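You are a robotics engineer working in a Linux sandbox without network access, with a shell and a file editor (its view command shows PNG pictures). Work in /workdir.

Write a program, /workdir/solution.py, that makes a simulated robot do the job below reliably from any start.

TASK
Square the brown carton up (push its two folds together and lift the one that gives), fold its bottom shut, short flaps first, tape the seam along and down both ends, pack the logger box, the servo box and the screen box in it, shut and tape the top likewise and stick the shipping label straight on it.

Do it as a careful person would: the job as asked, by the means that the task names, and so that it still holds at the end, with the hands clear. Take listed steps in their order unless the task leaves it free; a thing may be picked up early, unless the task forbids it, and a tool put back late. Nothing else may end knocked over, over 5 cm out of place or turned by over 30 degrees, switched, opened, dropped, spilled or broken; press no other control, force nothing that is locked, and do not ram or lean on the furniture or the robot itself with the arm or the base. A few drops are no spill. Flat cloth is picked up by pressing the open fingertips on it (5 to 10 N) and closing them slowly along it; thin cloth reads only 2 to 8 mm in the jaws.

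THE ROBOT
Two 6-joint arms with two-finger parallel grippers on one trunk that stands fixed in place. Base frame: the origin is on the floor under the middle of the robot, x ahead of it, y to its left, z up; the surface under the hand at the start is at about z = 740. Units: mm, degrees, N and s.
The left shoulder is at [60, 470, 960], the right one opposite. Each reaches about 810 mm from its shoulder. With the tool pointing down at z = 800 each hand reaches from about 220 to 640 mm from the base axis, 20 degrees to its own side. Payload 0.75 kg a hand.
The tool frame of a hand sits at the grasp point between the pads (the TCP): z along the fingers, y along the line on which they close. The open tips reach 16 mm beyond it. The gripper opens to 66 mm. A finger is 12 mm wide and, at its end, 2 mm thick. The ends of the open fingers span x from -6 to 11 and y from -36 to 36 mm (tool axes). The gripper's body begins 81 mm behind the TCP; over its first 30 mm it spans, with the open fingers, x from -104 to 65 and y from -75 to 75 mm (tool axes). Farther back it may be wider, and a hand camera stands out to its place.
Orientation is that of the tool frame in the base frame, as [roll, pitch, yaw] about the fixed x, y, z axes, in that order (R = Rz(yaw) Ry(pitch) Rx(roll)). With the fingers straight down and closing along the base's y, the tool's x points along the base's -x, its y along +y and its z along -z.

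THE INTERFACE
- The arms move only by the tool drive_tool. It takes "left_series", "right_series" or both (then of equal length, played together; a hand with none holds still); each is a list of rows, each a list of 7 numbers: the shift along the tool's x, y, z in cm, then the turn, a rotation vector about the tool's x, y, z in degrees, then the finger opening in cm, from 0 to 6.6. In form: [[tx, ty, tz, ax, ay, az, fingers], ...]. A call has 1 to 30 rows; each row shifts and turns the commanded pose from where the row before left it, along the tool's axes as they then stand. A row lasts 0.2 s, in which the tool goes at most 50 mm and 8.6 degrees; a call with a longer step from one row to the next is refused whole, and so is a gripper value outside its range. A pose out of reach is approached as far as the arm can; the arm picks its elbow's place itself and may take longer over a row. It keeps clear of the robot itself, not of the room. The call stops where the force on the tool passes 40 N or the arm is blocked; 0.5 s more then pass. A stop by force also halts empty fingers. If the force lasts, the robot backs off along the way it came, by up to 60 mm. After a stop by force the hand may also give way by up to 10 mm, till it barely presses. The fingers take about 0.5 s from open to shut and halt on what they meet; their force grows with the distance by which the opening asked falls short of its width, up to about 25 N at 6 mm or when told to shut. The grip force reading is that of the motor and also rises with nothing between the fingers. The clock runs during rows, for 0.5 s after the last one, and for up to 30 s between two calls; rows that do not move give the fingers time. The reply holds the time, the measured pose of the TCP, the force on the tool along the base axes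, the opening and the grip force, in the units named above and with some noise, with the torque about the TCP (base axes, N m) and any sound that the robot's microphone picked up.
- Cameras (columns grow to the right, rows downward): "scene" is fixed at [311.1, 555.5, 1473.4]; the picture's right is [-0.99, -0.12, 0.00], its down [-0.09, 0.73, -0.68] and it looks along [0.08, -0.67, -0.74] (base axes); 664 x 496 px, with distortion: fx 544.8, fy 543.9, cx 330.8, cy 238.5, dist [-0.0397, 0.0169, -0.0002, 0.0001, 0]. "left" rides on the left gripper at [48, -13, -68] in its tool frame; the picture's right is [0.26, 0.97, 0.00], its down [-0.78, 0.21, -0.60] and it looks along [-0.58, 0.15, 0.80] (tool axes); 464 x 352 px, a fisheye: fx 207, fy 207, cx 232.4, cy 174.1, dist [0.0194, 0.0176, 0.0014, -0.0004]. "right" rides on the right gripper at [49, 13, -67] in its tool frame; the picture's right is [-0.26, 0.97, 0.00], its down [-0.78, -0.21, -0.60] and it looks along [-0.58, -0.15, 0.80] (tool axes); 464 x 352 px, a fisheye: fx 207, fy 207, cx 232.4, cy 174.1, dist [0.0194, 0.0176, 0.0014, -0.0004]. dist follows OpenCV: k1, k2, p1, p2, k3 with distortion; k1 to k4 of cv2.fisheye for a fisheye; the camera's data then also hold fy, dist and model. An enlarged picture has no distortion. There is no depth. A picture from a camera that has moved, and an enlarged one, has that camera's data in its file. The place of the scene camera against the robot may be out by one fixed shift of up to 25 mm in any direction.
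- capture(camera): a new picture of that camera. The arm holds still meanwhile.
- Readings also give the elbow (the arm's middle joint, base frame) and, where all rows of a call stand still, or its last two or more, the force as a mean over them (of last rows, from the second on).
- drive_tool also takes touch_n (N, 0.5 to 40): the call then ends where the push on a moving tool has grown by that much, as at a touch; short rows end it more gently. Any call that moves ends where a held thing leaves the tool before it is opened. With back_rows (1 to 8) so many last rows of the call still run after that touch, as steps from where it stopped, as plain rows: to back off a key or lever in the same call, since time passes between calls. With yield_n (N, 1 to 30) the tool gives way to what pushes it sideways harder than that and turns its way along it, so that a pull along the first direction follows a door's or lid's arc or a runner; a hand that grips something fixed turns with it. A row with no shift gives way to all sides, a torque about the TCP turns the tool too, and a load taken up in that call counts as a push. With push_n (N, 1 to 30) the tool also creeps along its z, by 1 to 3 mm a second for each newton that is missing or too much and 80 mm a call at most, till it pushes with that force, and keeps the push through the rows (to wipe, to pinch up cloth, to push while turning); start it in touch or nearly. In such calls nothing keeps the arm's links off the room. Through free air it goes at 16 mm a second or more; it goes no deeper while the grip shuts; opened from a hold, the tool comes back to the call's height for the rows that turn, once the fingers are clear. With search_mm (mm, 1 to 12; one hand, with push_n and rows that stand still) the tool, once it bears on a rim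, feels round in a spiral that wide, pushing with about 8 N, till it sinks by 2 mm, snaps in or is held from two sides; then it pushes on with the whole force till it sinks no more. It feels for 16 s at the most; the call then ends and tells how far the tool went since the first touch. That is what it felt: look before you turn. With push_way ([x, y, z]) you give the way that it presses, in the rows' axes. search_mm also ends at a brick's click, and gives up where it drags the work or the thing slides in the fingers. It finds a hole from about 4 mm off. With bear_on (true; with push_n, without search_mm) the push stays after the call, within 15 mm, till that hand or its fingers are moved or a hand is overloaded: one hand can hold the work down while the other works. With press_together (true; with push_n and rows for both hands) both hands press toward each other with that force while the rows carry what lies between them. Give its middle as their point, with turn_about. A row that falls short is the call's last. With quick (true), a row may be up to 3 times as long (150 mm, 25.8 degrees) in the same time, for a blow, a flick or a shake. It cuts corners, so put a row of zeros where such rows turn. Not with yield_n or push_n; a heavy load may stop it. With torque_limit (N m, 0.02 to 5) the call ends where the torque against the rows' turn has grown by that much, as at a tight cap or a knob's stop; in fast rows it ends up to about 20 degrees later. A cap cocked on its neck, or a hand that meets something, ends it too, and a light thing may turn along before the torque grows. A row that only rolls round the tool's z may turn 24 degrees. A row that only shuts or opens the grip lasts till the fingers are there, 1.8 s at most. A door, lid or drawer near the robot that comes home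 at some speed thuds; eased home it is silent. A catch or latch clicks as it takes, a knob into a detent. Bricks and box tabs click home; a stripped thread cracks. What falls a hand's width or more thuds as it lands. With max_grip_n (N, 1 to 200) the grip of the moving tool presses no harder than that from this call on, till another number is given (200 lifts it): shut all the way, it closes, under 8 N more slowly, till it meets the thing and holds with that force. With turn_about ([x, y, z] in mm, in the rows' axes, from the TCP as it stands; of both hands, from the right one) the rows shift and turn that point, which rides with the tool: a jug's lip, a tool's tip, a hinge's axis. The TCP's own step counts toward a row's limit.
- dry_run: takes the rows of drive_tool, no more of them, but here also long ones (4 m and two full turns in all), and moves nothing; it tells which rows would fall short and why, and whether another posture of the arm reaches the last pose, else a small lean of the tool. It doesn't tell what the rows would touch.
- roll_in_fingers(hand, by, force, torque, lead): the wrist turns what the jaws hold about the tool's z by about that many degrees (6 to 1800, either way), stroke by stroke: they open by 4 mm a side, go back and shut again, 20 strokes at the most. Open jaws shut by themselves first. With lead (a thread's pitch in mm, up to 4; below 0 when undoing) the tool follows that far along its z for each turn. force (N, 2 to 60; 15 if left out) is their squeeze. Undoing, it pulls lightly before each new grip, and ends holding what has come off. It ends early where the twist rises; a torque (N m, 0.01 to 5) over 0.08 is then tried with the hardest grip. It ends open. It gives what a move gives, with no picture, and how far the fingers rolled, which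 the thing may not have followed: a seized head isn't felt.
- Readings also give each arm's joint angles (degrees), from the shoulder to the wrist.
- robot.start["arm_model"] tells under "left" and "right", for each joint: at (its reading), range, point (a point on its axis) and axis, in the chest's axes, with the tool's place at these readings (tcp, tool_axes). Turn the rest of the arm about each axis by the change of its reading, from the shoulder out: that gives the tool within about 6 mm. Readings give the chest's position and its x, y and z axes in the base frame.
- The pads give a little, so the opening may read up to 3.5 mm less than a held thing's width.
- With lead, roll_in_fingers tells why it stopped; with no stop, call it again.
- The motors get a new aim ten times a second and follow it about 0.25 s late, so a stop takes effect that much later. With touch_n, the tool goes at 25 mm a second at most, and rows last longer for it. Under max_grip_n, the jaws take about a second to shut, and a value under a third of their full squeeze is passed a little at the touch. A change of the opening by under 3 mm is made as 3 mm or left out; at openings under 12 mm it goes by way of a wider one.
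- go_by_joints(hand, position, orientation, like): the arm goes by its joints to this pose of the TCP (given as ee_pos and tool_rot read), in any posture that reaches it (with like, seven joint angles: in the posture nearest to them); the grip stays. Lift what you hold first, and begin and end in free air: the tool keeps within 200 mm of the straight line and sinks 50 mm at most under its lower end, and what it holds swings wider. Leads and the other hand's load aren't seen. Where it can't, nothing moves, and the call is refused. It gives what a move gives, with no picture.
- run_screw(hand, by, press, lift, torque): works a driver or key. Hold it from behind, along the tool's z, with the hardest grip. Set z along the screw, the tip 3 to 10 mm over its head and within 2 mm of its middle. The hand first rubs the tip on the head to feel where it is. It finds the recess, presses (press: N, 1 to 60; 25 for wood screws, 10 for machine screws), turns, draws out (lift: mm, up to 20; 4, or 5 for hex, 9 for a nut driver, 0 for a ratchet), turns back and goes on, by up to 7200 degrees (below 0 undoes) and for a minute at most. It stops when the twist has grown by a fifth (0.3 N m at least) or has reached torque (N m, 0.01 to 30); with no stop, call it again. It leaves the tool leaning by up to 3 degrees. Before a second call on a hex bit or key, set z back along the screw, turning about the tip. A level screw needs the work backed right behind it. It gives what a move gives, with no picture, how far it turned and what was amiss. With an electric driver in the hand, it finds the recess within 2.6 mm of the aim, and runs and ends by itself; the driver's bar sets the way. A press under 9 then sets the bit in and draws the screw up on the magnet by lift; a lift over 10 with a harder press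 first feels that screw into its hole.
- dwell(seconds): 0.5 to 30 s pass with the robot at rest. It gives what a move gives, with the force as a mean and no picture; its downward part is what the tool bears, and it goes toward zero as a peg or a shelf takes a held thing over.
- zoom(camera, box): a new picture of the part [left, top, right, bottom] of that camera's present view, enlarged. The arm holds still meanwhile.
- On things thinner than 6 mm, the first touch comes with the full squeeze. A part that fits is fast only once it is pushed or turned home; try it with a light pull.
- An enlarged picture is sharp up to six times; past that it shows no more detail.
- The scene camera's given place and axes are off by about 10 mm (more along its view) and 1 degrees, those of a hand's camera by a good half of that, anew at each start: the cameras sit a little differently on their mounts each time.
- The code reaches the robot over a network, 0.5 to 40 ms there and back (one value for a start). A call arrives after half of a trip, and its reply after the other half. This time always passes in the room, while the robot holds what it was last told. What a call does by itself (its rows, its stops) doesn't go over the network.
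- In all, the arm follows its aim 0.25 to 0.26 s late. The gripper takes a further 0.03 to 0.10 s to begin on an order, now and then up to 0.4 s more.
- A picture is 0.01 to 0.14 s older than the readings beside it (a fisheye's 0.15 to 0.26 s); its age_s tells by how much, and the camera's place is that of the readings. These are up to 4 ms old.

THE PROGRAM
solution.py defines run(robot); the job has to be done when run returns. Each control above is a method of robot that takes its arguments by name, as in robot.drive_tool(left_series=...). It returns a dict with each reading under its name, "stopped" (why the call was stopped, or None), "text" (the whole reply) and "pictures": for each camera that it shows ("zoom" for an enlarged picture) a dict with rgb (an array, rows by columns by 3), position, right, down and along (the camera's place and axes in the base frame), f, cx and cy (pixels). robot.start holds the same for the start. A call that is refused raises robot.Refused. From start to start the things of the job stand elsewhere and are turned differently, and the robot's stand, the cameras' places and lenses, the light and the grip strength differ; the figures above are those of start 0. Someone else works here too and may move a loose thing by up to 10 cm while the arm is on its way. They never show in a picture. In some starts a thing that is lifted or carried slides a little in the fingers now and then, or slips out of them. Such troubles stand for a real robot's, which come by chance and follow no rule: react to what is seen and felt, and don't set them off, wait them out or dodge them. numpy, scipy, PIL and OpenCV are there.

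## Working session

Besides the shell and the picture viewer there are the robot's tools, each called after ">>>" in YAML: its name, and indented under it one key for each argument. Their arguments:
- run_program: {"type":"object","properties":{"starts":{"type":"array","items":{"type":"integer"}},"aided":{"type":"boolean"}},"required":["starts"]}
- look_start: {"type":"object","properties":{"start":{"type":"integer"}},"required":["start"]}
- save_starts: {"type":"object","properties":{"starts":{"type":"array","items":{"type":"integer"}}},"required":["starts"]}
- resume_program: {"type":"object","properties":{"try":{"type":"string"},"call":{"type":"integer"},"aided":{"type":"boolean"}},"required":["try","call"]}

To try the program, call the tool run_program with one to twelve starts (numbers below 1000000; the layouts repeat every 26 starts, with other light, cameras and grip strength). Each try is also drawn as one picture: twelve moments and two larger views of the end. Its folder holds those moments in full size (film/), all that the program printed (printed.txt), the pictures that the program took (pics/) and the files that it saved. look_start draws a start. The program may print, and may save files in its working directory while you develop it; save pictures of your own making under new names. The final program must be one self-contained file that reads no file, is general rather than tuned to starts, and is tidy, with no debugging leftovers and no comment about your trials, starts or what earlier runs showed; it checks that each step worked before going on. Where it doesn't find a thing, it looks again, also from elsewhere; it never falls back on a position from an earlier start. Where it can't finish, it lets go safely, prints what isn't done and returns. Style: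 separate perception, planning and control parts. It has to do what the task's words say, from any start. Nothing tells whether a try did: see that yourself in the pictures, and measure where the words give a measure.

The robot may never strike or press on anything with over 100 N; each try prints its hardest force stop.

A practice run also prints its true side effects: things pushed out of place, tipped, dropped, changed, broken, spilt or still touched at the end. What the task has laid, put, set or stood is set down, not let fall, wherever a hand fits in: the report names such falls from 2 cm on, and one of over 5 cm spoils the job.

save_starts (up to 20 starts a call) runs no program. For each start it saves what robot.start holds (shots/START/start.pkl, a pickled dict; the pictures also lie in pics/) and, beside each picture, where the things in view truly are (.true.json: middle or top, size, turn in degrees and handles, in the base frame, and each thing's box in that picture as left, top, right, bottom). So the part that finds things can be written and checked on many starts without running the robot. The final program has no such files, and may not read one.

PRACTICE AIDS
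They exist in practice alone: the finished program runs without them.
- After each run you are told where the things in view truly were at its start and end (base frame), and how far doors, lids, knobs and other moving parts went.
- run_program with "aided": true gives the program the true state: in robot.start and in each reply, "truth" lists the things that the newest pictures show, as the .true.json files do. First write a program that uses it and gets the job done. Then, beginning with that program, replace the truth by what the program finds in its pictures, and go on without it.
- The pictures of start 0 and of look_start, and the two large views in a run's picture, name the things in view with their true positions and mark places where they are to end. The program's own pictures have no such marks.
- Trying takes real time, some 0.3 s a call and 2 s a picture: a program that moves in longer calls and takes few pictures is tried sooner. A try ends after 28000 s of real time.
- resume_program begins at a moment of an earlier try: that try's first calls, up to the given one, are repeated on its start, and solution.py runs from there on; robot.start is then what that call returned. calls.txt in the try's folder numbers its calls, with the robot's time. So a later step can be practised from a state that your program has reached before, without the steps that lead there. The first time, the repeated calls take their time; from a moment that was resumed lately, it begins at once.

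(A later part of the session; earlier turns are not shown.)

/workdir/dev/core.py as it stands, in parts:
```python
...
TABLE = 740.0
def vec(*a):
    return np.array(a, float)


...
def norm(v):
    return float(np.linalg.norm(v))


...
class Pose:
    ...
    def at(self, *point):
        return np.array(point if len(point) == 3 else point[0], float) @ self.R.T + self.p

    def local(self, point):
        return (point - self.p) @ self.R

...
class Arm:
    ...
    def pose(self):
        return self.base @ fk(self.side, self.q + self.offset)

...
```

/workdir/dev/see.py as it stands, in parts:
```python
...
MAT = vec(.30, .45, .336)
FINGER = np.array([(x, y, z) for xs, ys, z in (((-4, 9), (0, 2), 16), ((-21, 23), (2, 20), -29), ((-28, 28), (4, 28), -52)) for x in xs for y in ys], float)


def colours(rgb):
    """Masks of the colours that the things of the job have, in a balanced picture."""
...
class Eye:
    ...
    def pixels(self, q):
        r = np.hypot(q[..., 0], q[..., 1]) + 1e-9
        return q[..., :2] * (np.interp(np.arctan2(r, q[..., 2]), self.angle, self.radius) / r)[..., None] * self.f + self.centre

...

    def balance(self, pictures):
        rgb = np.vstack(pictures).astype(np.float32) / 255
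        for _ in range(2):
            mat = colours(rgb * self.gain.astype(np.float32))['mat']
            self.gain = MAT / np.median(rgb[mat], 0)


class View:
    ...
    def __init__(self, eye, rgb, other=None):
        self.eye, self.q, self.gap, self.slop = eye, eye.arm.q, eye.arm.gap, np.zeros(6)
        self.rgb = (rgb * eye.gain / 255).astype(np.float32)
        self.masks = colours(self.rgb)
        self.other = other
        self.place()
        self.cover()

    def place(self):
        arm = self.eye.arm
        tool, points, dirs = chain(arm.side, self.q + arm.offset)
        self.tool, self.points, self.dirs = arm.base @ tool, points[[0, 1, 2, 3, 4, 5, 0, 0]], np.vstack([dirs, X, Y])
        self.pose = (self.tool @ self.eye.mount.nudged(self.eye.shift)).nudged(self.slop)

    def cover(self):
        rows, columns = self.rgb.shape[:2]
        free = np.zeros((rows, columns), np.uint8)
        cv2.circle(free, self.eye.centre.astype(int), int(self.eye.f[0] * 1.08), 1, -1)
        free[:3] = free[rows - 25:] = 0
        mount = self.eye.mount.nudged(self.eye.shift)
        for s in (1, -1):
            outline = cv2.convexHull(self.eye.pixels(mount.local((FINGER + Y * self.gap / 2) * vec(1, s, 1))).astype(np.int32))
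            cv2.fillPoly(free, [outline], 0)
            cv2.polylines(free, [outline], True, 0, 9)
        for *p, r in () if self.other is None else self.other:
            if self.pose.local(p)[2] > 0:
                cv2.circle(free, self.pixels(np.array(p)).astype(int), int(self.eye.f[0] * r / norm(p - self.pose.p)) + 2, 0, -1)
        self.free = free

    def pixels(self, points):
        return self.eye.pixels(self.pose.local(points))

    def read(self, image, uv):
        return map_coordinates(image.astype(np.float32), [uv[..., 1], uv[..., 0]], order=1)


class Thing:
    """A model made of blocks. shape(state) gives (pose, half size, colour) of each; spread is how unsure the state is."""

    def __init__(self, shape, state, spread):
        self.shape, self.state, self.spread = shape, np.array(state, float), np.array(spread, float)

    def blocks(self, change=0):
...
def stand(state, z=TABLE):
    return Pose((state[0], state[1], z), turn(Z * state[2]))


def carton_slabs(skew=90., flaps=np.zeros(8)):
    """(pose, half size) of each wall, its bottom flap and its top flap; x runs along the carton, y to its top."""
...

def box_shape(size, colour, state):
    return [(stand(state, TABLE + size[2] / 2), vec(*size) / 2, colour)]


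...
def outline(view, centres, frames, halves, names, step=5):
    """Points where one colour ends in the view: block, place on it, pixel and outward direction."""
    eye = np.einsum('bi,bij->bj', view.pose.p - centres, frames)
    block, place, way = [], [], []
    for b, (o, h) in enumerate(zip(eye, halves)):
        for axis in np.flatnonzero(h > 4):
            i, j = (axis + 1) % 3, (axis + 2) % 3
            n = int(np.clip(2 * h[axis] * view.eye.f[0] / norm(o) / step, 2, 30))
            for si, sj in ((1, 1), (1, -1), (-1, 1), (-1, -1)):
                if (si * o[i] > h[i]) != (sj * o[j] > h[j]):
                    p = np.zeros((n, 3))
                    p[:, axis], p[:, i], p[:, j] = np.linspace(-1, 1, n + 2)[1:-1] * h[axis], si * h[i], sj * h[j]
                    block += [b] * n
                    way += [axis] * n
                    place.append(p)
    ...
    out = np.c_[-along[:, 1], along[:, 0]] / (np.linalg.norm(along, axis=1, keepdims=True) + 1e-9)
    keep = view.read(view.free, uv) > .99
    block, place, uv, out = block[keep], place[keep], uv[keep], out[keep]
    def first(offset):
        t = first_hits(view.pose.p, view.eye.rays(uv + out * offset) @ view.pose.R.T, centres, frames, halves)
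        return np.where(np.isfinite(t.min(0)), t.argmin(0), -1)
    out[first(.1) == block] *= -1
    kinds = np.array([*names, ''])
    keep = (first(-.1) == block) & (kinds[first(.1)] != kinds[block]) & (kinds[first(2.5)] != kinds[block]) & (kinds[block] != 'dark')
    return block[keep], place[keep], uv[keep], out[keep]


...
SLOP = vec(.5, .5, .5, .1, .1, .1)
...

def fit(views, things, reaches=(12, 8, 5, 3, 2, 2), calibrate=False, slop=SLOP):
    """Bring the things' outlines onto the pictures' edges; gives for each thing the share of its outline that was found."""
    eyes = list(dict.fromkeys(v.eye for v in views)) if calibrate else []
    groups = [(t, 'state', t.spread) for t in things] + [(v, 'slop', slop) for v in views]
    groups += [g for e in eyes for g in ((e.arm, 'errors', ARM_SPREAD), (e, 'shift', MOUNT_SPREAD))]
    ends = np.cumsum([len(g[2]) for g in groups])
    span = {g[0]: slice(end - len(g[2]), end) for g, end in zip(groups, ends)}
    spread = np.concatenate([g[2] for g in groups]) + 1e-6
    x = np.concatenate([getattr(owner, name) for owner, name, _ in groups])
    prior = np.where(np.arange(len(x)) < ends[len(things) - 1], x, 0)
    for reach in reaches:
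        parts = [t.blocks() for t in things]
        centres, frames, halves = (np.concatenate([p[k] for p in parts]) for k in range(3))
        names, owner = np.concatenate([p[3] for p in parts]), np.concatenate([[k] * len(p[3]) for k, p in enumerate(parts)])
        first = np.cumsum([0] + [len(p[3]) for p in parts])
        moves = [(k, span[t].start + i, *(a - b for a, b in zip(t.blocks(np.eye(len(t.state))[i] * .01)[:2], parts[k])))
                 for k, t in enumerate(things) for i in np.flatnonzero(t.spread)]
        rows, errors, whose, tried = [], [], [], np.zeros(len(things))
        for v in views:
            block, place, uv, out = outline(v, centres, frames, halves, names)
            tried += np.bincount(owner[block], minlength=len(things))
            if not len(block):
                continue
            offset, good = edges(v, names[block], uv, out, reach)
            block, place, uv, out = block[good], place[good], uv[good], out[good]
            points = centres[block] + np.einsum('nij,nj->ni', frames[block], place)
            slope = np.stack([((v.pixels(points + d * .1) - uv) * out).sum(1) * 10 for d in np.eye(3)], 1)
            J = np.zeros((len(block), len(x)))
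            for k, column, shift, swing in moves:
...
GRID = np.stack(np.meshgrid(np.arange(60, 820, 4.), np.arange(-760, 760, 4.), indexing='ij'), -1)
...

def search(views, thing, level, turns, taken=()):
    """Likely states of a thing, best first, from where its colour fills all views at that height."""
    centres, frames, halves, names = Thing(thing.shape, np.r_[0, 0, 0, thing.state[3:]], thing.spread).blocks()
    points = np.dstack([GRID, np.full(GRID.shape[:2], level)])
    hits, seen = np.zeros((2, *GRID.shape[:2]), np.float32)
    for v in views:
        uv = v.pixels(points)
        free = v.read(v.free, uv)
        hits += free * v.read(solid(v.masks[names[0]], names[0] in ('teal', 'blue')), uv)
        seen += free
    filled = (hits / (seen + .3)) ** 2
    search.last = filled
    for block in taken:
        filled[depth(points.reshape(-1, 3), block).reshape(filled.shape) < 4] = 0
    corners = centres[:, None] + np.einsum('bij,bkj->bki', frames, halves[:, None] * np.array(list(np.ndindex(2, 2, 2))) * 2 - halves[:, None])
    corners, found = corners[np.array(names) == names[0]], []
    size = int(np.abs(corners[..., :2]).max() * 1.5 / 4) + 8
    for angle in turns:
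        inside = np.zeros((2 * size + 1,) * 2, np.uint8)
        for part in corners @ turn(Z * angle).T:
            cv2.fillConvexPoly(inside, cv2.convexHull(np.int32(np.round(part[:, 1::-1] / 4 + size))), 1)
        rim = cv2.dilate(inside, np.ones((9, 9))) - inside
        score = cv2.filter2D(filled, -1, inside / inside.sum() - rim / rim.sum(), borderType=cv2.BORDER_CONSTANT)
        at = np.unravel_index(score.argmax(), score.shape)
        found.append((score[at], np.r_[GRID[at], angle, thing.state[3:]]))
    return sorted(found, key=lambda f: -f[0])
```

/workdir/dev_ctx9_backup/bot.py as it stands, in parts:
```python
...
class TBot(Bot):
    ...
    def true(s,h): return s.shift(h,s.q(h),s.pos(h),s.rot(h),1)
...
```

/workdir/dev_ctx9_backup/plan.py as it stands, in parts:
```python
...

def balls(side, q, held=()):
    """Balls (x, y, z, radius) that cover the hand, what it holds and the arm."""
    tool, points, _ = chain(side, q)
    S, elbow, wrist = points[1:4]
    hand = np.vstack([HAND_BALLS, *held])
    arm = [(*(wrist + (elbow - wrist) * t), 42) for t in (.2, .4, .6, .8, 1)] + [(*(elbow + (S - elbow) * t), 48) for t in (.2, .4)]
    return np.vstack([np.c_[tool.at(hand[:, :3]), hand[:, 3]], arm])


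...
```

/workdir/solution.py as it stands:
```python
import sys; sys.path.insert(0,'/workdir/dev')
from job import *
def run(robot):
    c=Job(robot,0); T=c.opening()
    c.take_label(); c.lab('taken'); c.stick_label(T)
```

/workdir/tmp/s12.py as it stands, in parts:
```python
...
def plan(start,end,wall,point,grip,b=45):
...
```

```bash
cd /workdir && sed -n '3,100p' runs/084_start0/solution.py; cut -c1-200 runs/084_start0/printed.txt | head -50; cut -c1-600 runs/017_start0/printed.txt | head -30; cut -c1-200 runs/025_start0/printed.txt | head -30; python3 - <<'E'
import json,glob
t={}
for f in glob.glob('/workdir/shots/0/pics/*.true.json'):
    for k in json.load(open(f))['things']: t[k['name']]=k
for n,k in t.items(): print({a:b for a,b in k.items() if a not in('box',)})
E
```

```text
def run(robot):
    c=Job(robot,0); L,R=c['left'],c['right']; down=axes(-Z,y=Y)
    c.jump('left',Pose((350,450,1000),down)); c.cap('left'); c.jump('left',Pose((400,300,1000),turn(-30*Y)@down)); c.cap('left')
    c.cap('scene'); c.carton()
    t=c.T('brown carton'); F=Pose(t['centre'],turn(Z*t['yaw'])); g=F@finger(vec(75,0,9),axes(-Z,y=X))
    c.enter('right',[g+Z*60,g],66); c.move(dict(right=g+Z*15)); c.trim('right')
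    c.move(dict(right=g),push=dict(right=(-8*Z,16*Z)),speed=30,wait=1); c.show('pressed',['right'])
    for k in range(1,5):
        c.follow(dict(right=[g.turned(Z*4*k,g.p)+vec(0,15,0)*k]),speed=40); c.show('',['right']); c.cap('scene'); c.carton()
    c.ease('right'); c.move(dict(right=R.goal+Z*100))
    t=c.T('servo box'); p=vec(*t['centre'][:2],740+t['size'][2]); d=unit((p-shoulder('right'))*vec(1,1,0))
    g=finger(p,axes(d*sind(40)-Z*cosd(40),x=-Z))
    c.enter('right',[g+Z*60,g],20); c.move(dict(right=g+Z*15)); c.trim('right')
    c.move(dict(right=g+Z*2),push=dict(right=(-4*Z,16*Z)),speed=30,wait=1); c.show('pressed',['right'])
    for k in range(1,5):
        c.follow(dict(right=[g+Z*2+vec(-8,10,0)*k]),speed=40); c.show('',['right']); c.cap('scene'); print(c.T('servo box'))
    c.ease('right'); c.move(dict(right=R.goal+Z*100))
     C [324 -44 742] y-94.0 t0 bw[312 -194 751] ang 2/nan bot(f,r,b,l) 0 nan 0 0  top 0 nan 0 0
   room 34   travel right 1 2 hops [  53.6   27.3   97.8    0.    54.9 -122.4]
[10] pressed | R [317 -120 770] e[-2 -1 3 -0 -0 1] F[-6 -8 12] g65
[11] STOP stopped in row 2 (right hand): the force on the tool passed its limit at 40 N (the readings are from after the
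[11]  | R [321 -115 771] e[0 0 0 0 0 0] F[1 0 2] g65
     C [326 -40 742] y-94.0 t0 bw[314 -190 751] ang 2/nan bot(f,r,b,l) 0 nan 0 0  top 0 nan 0 0
[13]  | R [323 -93 770] e[4 -4 3 -0 -0 -1] F[-8 -15 10] g66
     C [326 -35 742] y-94.0 t0 bw[316 -185 751] ang 2/nan bot(f,r,b,l) 0 nan 0 0  top 0 nan 0 0
[15]  | R [324 -78 770] e[5 -4 3 -0 -0 -2] F[-7 -16 11] g66
     C [325 -21 742] y-92.0 t0 bw[320 -171 751] ang 2/nan bot(f,r,b,l) 0 nan 0 0  top 0 nan 0 0
[17]  | R [324 -61 770] e[5 -2 3 -0 -1 -2] F[-8 -20 16] g66
     C [323 -6 742] y-90.0 t0 bw[324 -156 751] ang 2/nan bot(f,r,b,l) 0 nan 0 0  top 0 nan 0 0
   room 27   travel right 1 1 hops [26.7 35.7 88.7 -0.  15.6  0. ]
[24] pressed | R [598 -199 793] e[3 1 5 0 -1 0] F[-5 -4 8] g20
[25]  | R [595 -198 794] e[7 -7 6 0 -1 -1] F[14 5 -3] g20
{'name': 'servo box', 'centre': [605.0, -195.0, 757.0], 'size': [50.0, 75.0, 34.0], 'yaw': 141.0, 'tilt': 0, 'foot_top_z': [740.0, 774.0]}
[27]  | R [588 -190 794] e[8 -9 5 1 -1 -2] F[12 4 -0] g20
{'name': 'servo box', 'centre': [599.0, -188.0, 757.0], 'size': [50.0, 75.0, 34.0], 'yaw': 141.0, 'tilt': 0, 'foot_top_z': [740.0, 774.0]}
[29]  | R [586 -188 794] e[14 -17 5 0 -2 -3] F[8 -2 7] g20
{'name': 'servo box', 'centre': [598.0, -188.0, 757.0], 'size': [50.0, 75.0, 34.0], 'yaw': 141.0, 'tilt': 1, 'foot_top_z': [740.0, 774.0]}
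[31]  | R [575 -169 793] e[11 -8 5 1 -2 -4] F[5 -7 12] g20
{'name': 'servo box', 'centre': [588.0, -170.0, 757.0], 'size': [50.0, 75.0, 34.0], 'yaw': 141.0, 'tilt': 0, 'foot_top_z': [739.0, 774.0]}
[8] down | L [335 81 752] e[2 -2 3 -1 -0 0] F[2 -1 -1] g0 | R [300 -329 752] e[-2 1 3 1 0 0] F[-3 -9 15] g0
tip on table 1.3585760196011734 0.9463876287901485
2/4,z-0.3,u1:2.0 2/5,z0.1,u1:2.0 2/4,z-0.6,u1:2.0 6/-5,z-0.2,u1:2.0 9/-0,z-0.1,u1:2.0 11/-3,z-0.2,u1:2.1 12/-4,z0.0,u2:2.1 14/-6,z0.0,u1:2.0 17/-8,z-0.0,u1:2.0 24/-12,z-0.0,u1:2.0 25/-12,z-0.1,u1:2.0 26/-13,z-0.1,u1:2.0 30/-14,z-0.1,u1:2.0
[25] pushed | L [338 89 751] e[6 21 3 0 -1 3] F[7 13 0] g0 | R [307 -306 759] e[2 -27 -1 -2 -1 -5] F[2 -31 -0] g0
26/-14,z-0.1,u1:2.3 27/-15,z-0.6,u1:3.3 25/-15,z-0.8,u1:4.4 26/-15,z-0.5,u1:5.7 25/-16,z-0.2,u1:7.2 23/-14,z-0.6,u2:8.6 23/-14,z-0.5,u1:9.8 22/-14,z0.2,u1:11.3
[33] lifted | L [338 90 751] e[6 22 3 0 -1 4] F[5 14 2] g0 | R [308 -303 783] e[2 -23 -0 -1 -0 -4] F[5 -23 -7] g0
     C [330 -34 742] y-95.0 t0 bw[317 -181 775] ang 11/nan bot(f,r,b,l) 0 nan 0 0  top -0 nan 0 0
15 5/1,z-0.2,u1:8.9 [-3 -5 -8] [3 -6 -2 -0 0 -1]
25 9/-1,z-0.4,u1:8.8 [0 -9 -8] [4 -11 -2 -1 0 -1]
35 7/-1,z-1.2,u2:32.2 [-1 -7 -7] [4 -6 -1 -0 0 -1]
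45 9/-2,z-0.5,u2:41.6 [-3 -9 -3] [5 -7 -1 -0 -0 -1]
55 10/-2,z-0.3,u2:52.2 [-3 -9 1] [5 -6 3 -0 -0 -1]
65 8/-2,z-0.5,u3:62.7 [-4 -8 3] [6 -5 5 0 -0 -1]
75 10/-1,z0.3,u2:73.8 [-8 -10 13] [7 -2 7 1 -1 -1]
85 8/-1,z0.4,u2:84.4 [-6 -7 13] [7 -0 9 1 -0 -1]
95 4/-2,z1.2,u1:95.0 [-3 -4 10] [8 3 10 1 -0 -1]
     C [337 -29 743] y-95.0 t1 bw[338 -18 897] ang 95/nan bot(f,r,b,l) 0 nan 0 0  top 0 nan 0 0
     C [337 -29 743] y-95.0 t1 bw[336 -47 897] ang 84/nan bot(f,r,b,l) 0 nan 0 0  top 0 nan 0 0
     C [337 -29 743] y-95.0 t1 bw[336 -47 898] ang 84/nan bot(f,r,b,l) 0 nan 0 0  top 0 nan 0 0
     C [334 -32 745] y-94.0 t1 bw[336 -47 898] ang 84/nan bot(f,r,b,l) 0 nan 0 0  top 0 nan 0 0
resumed; match 0.03 call 44
[ 329.1 -142.9  744.8] 95.1
100 100.7 [-7 -4 8] [1 5 7 1 0 -0] [336 -29 742]
110 110.2 [-6 -5 5] [1 5 7 1 -0 -0] [336 -29 742]
120 120.1 [-6 -5 5] [-1 6 7 1 -0 -0] [336 -29 742]
130 130.5 [-6 -6 4] [-3 7 7 1 -0 0] [336 -29 742]
140 135.0 [-7 -15 18] [10 -2 16 1 -1 -1] [336 -29 742]
[52] STOP stopped in row 4 (right hand): the force on the tool passed its limit at 40 N (the readings are from after the
150 135.0 [3 6 3] [0 0 0 0 0 0] [339 -22 742]
[53] STOP stopped in row 8 (right hand): the force on the tool passed its limit at 40 N (the readings are from after the
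160 135.0 [1 3 1] [0 0 0 0 0 0] [342 -10 742]
[54] STOP stopped in row 7 (right hand): the force on the tool passed its limit at 40 N (the readings are from after the
170 135.0 [-1 -3 2] [0 0 0 0 0 0] [344 -5 742]
     C [344 -5 742] y-94.0 t0 bw[352 100 851] ang 135/135 bot(f,r,b,l) 0 -0 0 0  top 0 -0 0 0
[56] STOP stopped in row 6 (right hand): the force on the tool passed its limit at 40 N (the readings are from after the
[57] STOP stopped in row 6 (right hand): the force on the tool passed its limit at 40 N (the readings are from after the
 back 170:135.0 160:135.0 150:135.0 140:131.2 130:118.0 120:102.2 110:92.8 100:92.6 90:92.6 80:92.6 70:92.6 60:92.6 50:92.6 40:92.6 30:92.6
     C [345 -2 742] y-94.0 t0 bw[346 5 895] ang 93/93 bot(f,r,b,l) 0 -0 0 0  top 0 -0 0 0
{'name': 'brown carton', 'centre': [324.0, -44.0, 742.0], 'size': [220.0, 91.0, 4.0], 'yaw': -94.0, 'tilt': 0, 'foot_top_z': [740.0, 743.0]}
{'name': 'logger box', 'centre': [542.0, 143.0, 760.0], 'size': [55.0, 120.0, 40.0], 'yaw': -27.0, 'tilt': 0, 'foot_top_z': [740.0, 780.0]}
{'name': 'brown carton inside', 'top': [284.0, -41.0, 818.0], 'size': [208.0, 138.0], 'yaw': -94.0}
{'name': 'servo box', 'centre': [605.0, -196.0, 757.0], 'size': [50.0, 75.0, 34.0], 'yaw': 141.0, 'tilt': 0, 'foot_top_z': [740.0, 774.0]}
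{'name': 'screen box', 'centre': [520.0, -31.0, 755.0], 'size': [80.0, 50.0, 30.0], 'yaw': 75.0, 'tilt': 0, 'foot_top_z': [740.0, 770.0]}
{'name': 'shipping label', 'centre': [539.0, -321.0, 815.0], 'size': [76.0, 114.0, 0.0], 'yaw': -87.0, 'tilt': 0, 'foot_top_z': [814.0, 816.0]}
{'name': 'brown carton back top flap', 'centre': [396.0, -200.0, 751.0], 'handles': [[426.0, -202.0, 751.0]], 'moves': 'turns', 'axis': [0.08, 1.0, 0.0], 'pivot': [358.0, -197.0, 751.0], 'now': 0.0, 'shut_open': [90.0, 0.0]}
{'name': 'brown carton back wall', 'centre': [312.0, -194.0, 751.0], 'moves': 'turns', 'axis': [-1.0, 0.08, 0.0], 'pivot': [304.0, -303.0, 749.0], 'now': 178.0, 'shut_open': [90.0, 0.0]}
{'name': 'brown carton back bottom flap', 'centre': [229.0, -187.0, 751.0], 'handles': [[196.0, -220.0, 751.0]], 'moves': 'turns', 'axis': [-0.08, -1.0, 0.0], 'pivot': [267.0, -190.0, 751.0], 'now': 0.0, 'shut_open': [90.0, 0.0]}
{'name': 'brown carton front top flap', 'centre': [407.0, -51.0, 742.0], 'handles': [[437.0, -53.0, 742.0]], 'moves': 'turns', 'axis': [-0.08, -1.0, 0.0], 'pivot': [369.0, -48.0, 742.0], 'now': 0.0, 'shut_open': [90.0, 0.0]}
{'name': 'label feeder', 'centre': [565.0, -320.0, 777.0], 'size': [120.0, 118.0, 75.0], 'yaw': -87.0, 'tilt': 0, 'foot_top_z': [740.0, 815.0]}
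{'name': 'brown carton left top flap', 'centre': [406.0, -15.0, 748.0], 'handles': [[436.0, -18.0, 748.0]], 'moves': 'turns', 'axis': [0.08, 1.0, -0.03], 'pivot': [368.0, -12.0, 748.0], 'now': 0.0, 'shut_open': [90.0, 0.0]}
{'name': 'brown carton left wall', 'centre': [327.0, -9.0, 748.0], 'moves': 'turns', 'axis': [-1.0, 0.08, 0.0], 'pivot': [321.0, -84.0, 749.0], 'now': 2.0, 'shut_open': [90.0, 0.0]}
{'name': 'brown carton front bottom flap', 'centre': [240.0, -38.0, 742.0], 'handles': [[213.0, 0.0, 742.0]], 'moves': 'turns', 'axis': [0.08, 1.0, 0.0], 'pivot': [278.0, -41.0, 742.0], 'now': 0.0, 'shut_open': [90.0, 0.0]}
{'name': 'brown carton left bottom flap', 'centre': [247.0, -3.0, 748.0], 'handles': [[215.0, -25.0, 749.0]], 'moves': 'turns', 'axis': [-0.08, -1.0, 0.03], 'pivot': [285.0, -6.0, 748.0], 'now': 0.0, 'shut_open': [90.0, 0.0]}
{'name': 'red tape gun', 'centre': [458.0, -501.0, 769.0], 'size': [307.0, 125.0, 58.0], 'yaw': 3.0, 'tilt': 0, 'foot_top_z': [740.0, 798.0], 'handles': [[366.0, -523.0, 769.0]]}
```

```bash
cd /workdir && mkdir -p dev_old && cp dev/*.py dev_old/ && python3 - <<'E'
import re
s=open('dev/see.py').read()

# views are developed after the colour balance is known
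s=s.replace('''    def balance(self, pictures):
        rgb = np.vstack(pictures).astype(np.float32) / 255
        for _ in range(2):
            mat = colours(rgb * self.gain.astype(np.float32))['mat']
            self.gain = MAT / np.median(rgb[mat], 0)
''','''    def balance(self, views):
        """Set the colour balance by the green mat."""
        rgb = np.vstack([v.raw[::2, ::2] for v in views]).astype(np.float32) / 255
        for _ in range(2):
            mat = colours(rgb * self.gain.astype(np.float32))['mat']
            self.gain = MAT / np.median(rgb[mat], 0)
        for v in views:
            v.develop()
''')
s=s.replace('''        self.rgb = (rgb * eye.gain / 255).astype(np.float32)
        self.masks = colours(self.rgb)
        self.other = other
        self.place()
        self.cover()
''','''        self.raw, self.other = rgb, other
        self.develop()
        self.place()
        self.cover()

    def develop(self):
        self.rgb = (self.raw * self.eye.gain / 255).astype(np.float32)
        self.masks = colours(self.rgb)
''')
s=s.replace('''        for *p, r in () if self.other is None else self.other:
            if self.pose.local(p)[2] > 0:
                cv2.circle(free, self.pixels(np.array(p)).astype(int), int(self.eye.f[0] * r / norm(p - self.pose.p)) + 2, 0, -1)
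''','''        for ball in () if self.other is None else self.other:
            if self.pose.local(ball[:3])[2] > 0:
                cv2.circle(free, self.pixels(ball[:3]).astype(int), int(self.eye.f[0] * ball[3] / norm(ball[:3] - self.pose.p)) + 2, 0, -1)
''')
s=s.replace('''FINGER = np.array([(x, y, z) for xs, ys, z in (((-4, 9), (0, 2), 16), ((-21, 23), (2, 20), -29), ((-28, 28), (4, 28), -52)) for x in xs for y in ys], float)
''','')
s=s.replace('''def fit(views, things, reaches=(12, 8, 5, 3, 2, 2), calibrate=False, slop=SLOP):
    """Bring the things' outlines onto the pictures' edges; gives for each thing the share of its outline that was found."""
''','''def fit(views, things, reaches, calibrate=False, slop=SLOP, around=()):
    """Bring the things' outlines onto the pictures' edges; gives for each thing the share of its outline that was found."""
    hiding = [(*t.blocks()[:3], ['dark'] * len(t.blocks()[3])) for t in around]
''')
s=s.replace("parts = [t.blocks() for t in things]\n        centres","parts = [t.blocks() for t in things] + hiding\n        centres")
s=s.replace('''        for axis in np.flatnonzero(h > 4):
''','''        for axis in np.flatnonzero((h > 4) & (names[b] != 'dark')):
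''')
s=s.replace(" & (kinds[first(2.5)] != kinds[block]) & (kinds[block] != 'dark')"," & (kinds[first(2.5)] != kinds[block])")
s=s.replace('''        free = v.read(v.free, uv)
''','''        sight = v.pose.p - points
        free = v.read(v.free, uv) * (sight[..., 2] / np.linalg.norm(sight, axis=2)) ** 3
''')
s=s.replace("(hits / (seen + .3)) ** 2","(hits / (seen + .05)) ** 2")
s=s.replace('''def box_shape(''','''UPRIGHT = np.c_[-Y, -Z, X]


def placed_carton(attitude, height, lower, state):
    """x, y and turn of its middle, the angle at its folds and those of the near, right, far and left flap of one end."""
    frame = stand(state, height) @ Pose(R=attitude)
    return [(frame @ pose, half, 'card') for pose, half in carton_slabs(state[3], np.r_[state[4:], [lower] * 4])]


def box_shape(''')
s+='''

BOXES = {'logger box': (vec(120, 55, 40), 'teal'), 'servo box': (vec(75, 50, 34), 'blue'), 'screen box': (vec(80, 50, 30), 'white')}
SURE = .45


class Scene:
    """The things of the job, and where they were last seen."""

    def __init__(self):
        spread = (20, 20, 10)
        self.things = {'carton': Thing(lying_carton, (0, 0, 0, 2.5), (*spread, .1), TABLE + 6, range(-170, -9, 5)),
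                       'label': Thing(label_shape, (0, 0, 0), spread, TABLE + 75, range(-60, 61, 10)),
                       'tape gun': Thing(gun_shape, (0, 0, 0), spread, TABLE + 50, range(0, 360, 10))}
        for name, (size, colour) in BOXES.items():
            self.things[name] = Thing(partial(box_shape, size, colour), (0, 0, 0), spread, TABLE + size[2] - 2, range(0, 180, 10))
        self.known = set()

    def __getitem__(self, name):
        return self.things[name]

    def others(self, *names):
        return [t for n, t in self.things.items() if n in self.known and n not in names]

    def blocks(self, *but):
        return [b[:2] for t in self.others(*but) for b in t.shape(t.state)]

    def survey(self, views):
        """Find all things, and with their help the errors of the arms and the cameras; gives the names of those not found."""
        eyes = dict.fromkeys(v.eye for v in views)
        for eye in eyes:
            eye.balance([v for v in views if v.eye is eye])
        self.known.clear()
        carton = self['carton']
        carton.state = search(views, carton)[0]
        if fit(views, [carton], (30, 25, 20, 12, 8, 5, 3), True, 2 * SLOP)[0] > SURE:
            for v in views:
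                v.cover()
            for name in self.things:
                self.find(name, views)
            fit(views, self.others(), (3, 2, 2), True)
        return [n for n in self.things if n not in self.known]

    def track(self, name, views, reaches=(6, 4, 3, 2), start=None):
        """Fit a thing from where it is believed to be; True if the pictures bear the result out."""
        thing = self[name]
        before, thing.state = thing.state, thing.state if start is None else start
        thing.share = fit(views, [thing], reaches, around=self.others(name))[0]
        if thing.share < SURE:
            thing.state = before
            return False
        self.known.add(name)
        return True

    def find(self, name, views):
        """Search the whole table for a thing."""
        taken = [] if name == 'carton' else [(pose, half + 40 * Z) for pose, half in self.blocks(name, 'carton')]
        return any(self.track(name, views, (10, 6, 4, 3, 2), state) for state in search(views, self[name], taken)[:3])
'''
s=s.replace('''    def __init__(self, shape, state, spread):
        self.shape, self.state, self.spread = shape, np.array(state, float), np.array(spread, float)
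''','''    def __init__(self, shape, state, spread, level=TABLE, turns=()):
        self.shape, self.state, self.spread = shape, np.array(state, float), np.array(spread, float)
        self.level, self.turns, self.share = level, turns, 0
''')
s=s.replace("def search(views, thing, level, turns, taken=()):","def search(views, thing, taken=()):").replace("where its colour fills all views at that height","where its colour fills all views at the height of its top")
s=s.replace("np.full(GRID.shape[:2], level)","np.full(GRID.shape[:2], thing.level)").replace("for angle in turns:","for angle in thing.turns:")
s=s.replace("    return sorted(found, key=lambda f: -f[0])","    return [state for _, state in sorted(found, key=lambda f: -f[0])]")
s=s.replace("tried += np.bincount(owner[block], minlength=len(things))","tried += np.bincount(owner[block], minlength=len(things))")
open('dev/see.py','w').write(s)

p=open('dev/plan.py').read()
p=p.replace('''def balls(''','''FINGER = np.array([(x, y, z) for xs, ys, z in (((-4, 9), (0, 2), 16), ((-10, 14), (1, 8), 1), ((-15, 18), (1, 14), -14), ((-21, 23), (2, 20), -29),
                                               ((-28, 28), (4, 28), -52)) for x in xs for y in ys], float)
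BODY = np.array([(x, y, z) for xs, ys, zs in (((-8, 8), range(-75, 76, 25), (-71,)), ((-22, 22), range(-75, 76, 25), (-83, -106)),
                                              ((42, 65), (-24, 0, 24), (-76, -100)), ((-104,), (-25, 0, 25), (-102,)),
                                              ((-116, -72), (-25, 0, 25), (-125, -146)), ((-35, 30), (-28, 28), (-150, -200)))
                 for x in xs for y in ys for z in zs], float)


def hand_points(pose, gap):
    """Points on the outline of a hand, as balls without a radius."""
    one = FINGER + Y * gap / 2
    points = pose.at(np.vstack([one, one * vec(1, -1, 1), BODY]))
    return np.c_[points, np.zeros(len(points))]


def balls(''',1)
open('dev/plan.py','w').write(p)
E
grep -n "known" dev/see.py | head -20; sed -n 1,12p dev/see.py
```

```text
342:        self.known = set()
348:        return [t for n, t in self.things.items() if n in self.known and n not in names]
358:        self.known.clear()
367:        return [n for n in self.things if n not in self.known]
377:        self.known.add(name)
"""perception"""
import cv2
from functools import partial
from scipy.ndimage import map_coordinates, uniform_filter1d
from plan import *

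BOARD, FLAP = 3.5, 75.0
MAT = vec(.30, .45, .336)


def colours(rgb):
    """Masks of the colours that the things of the job have, in a balanced picture."""
```

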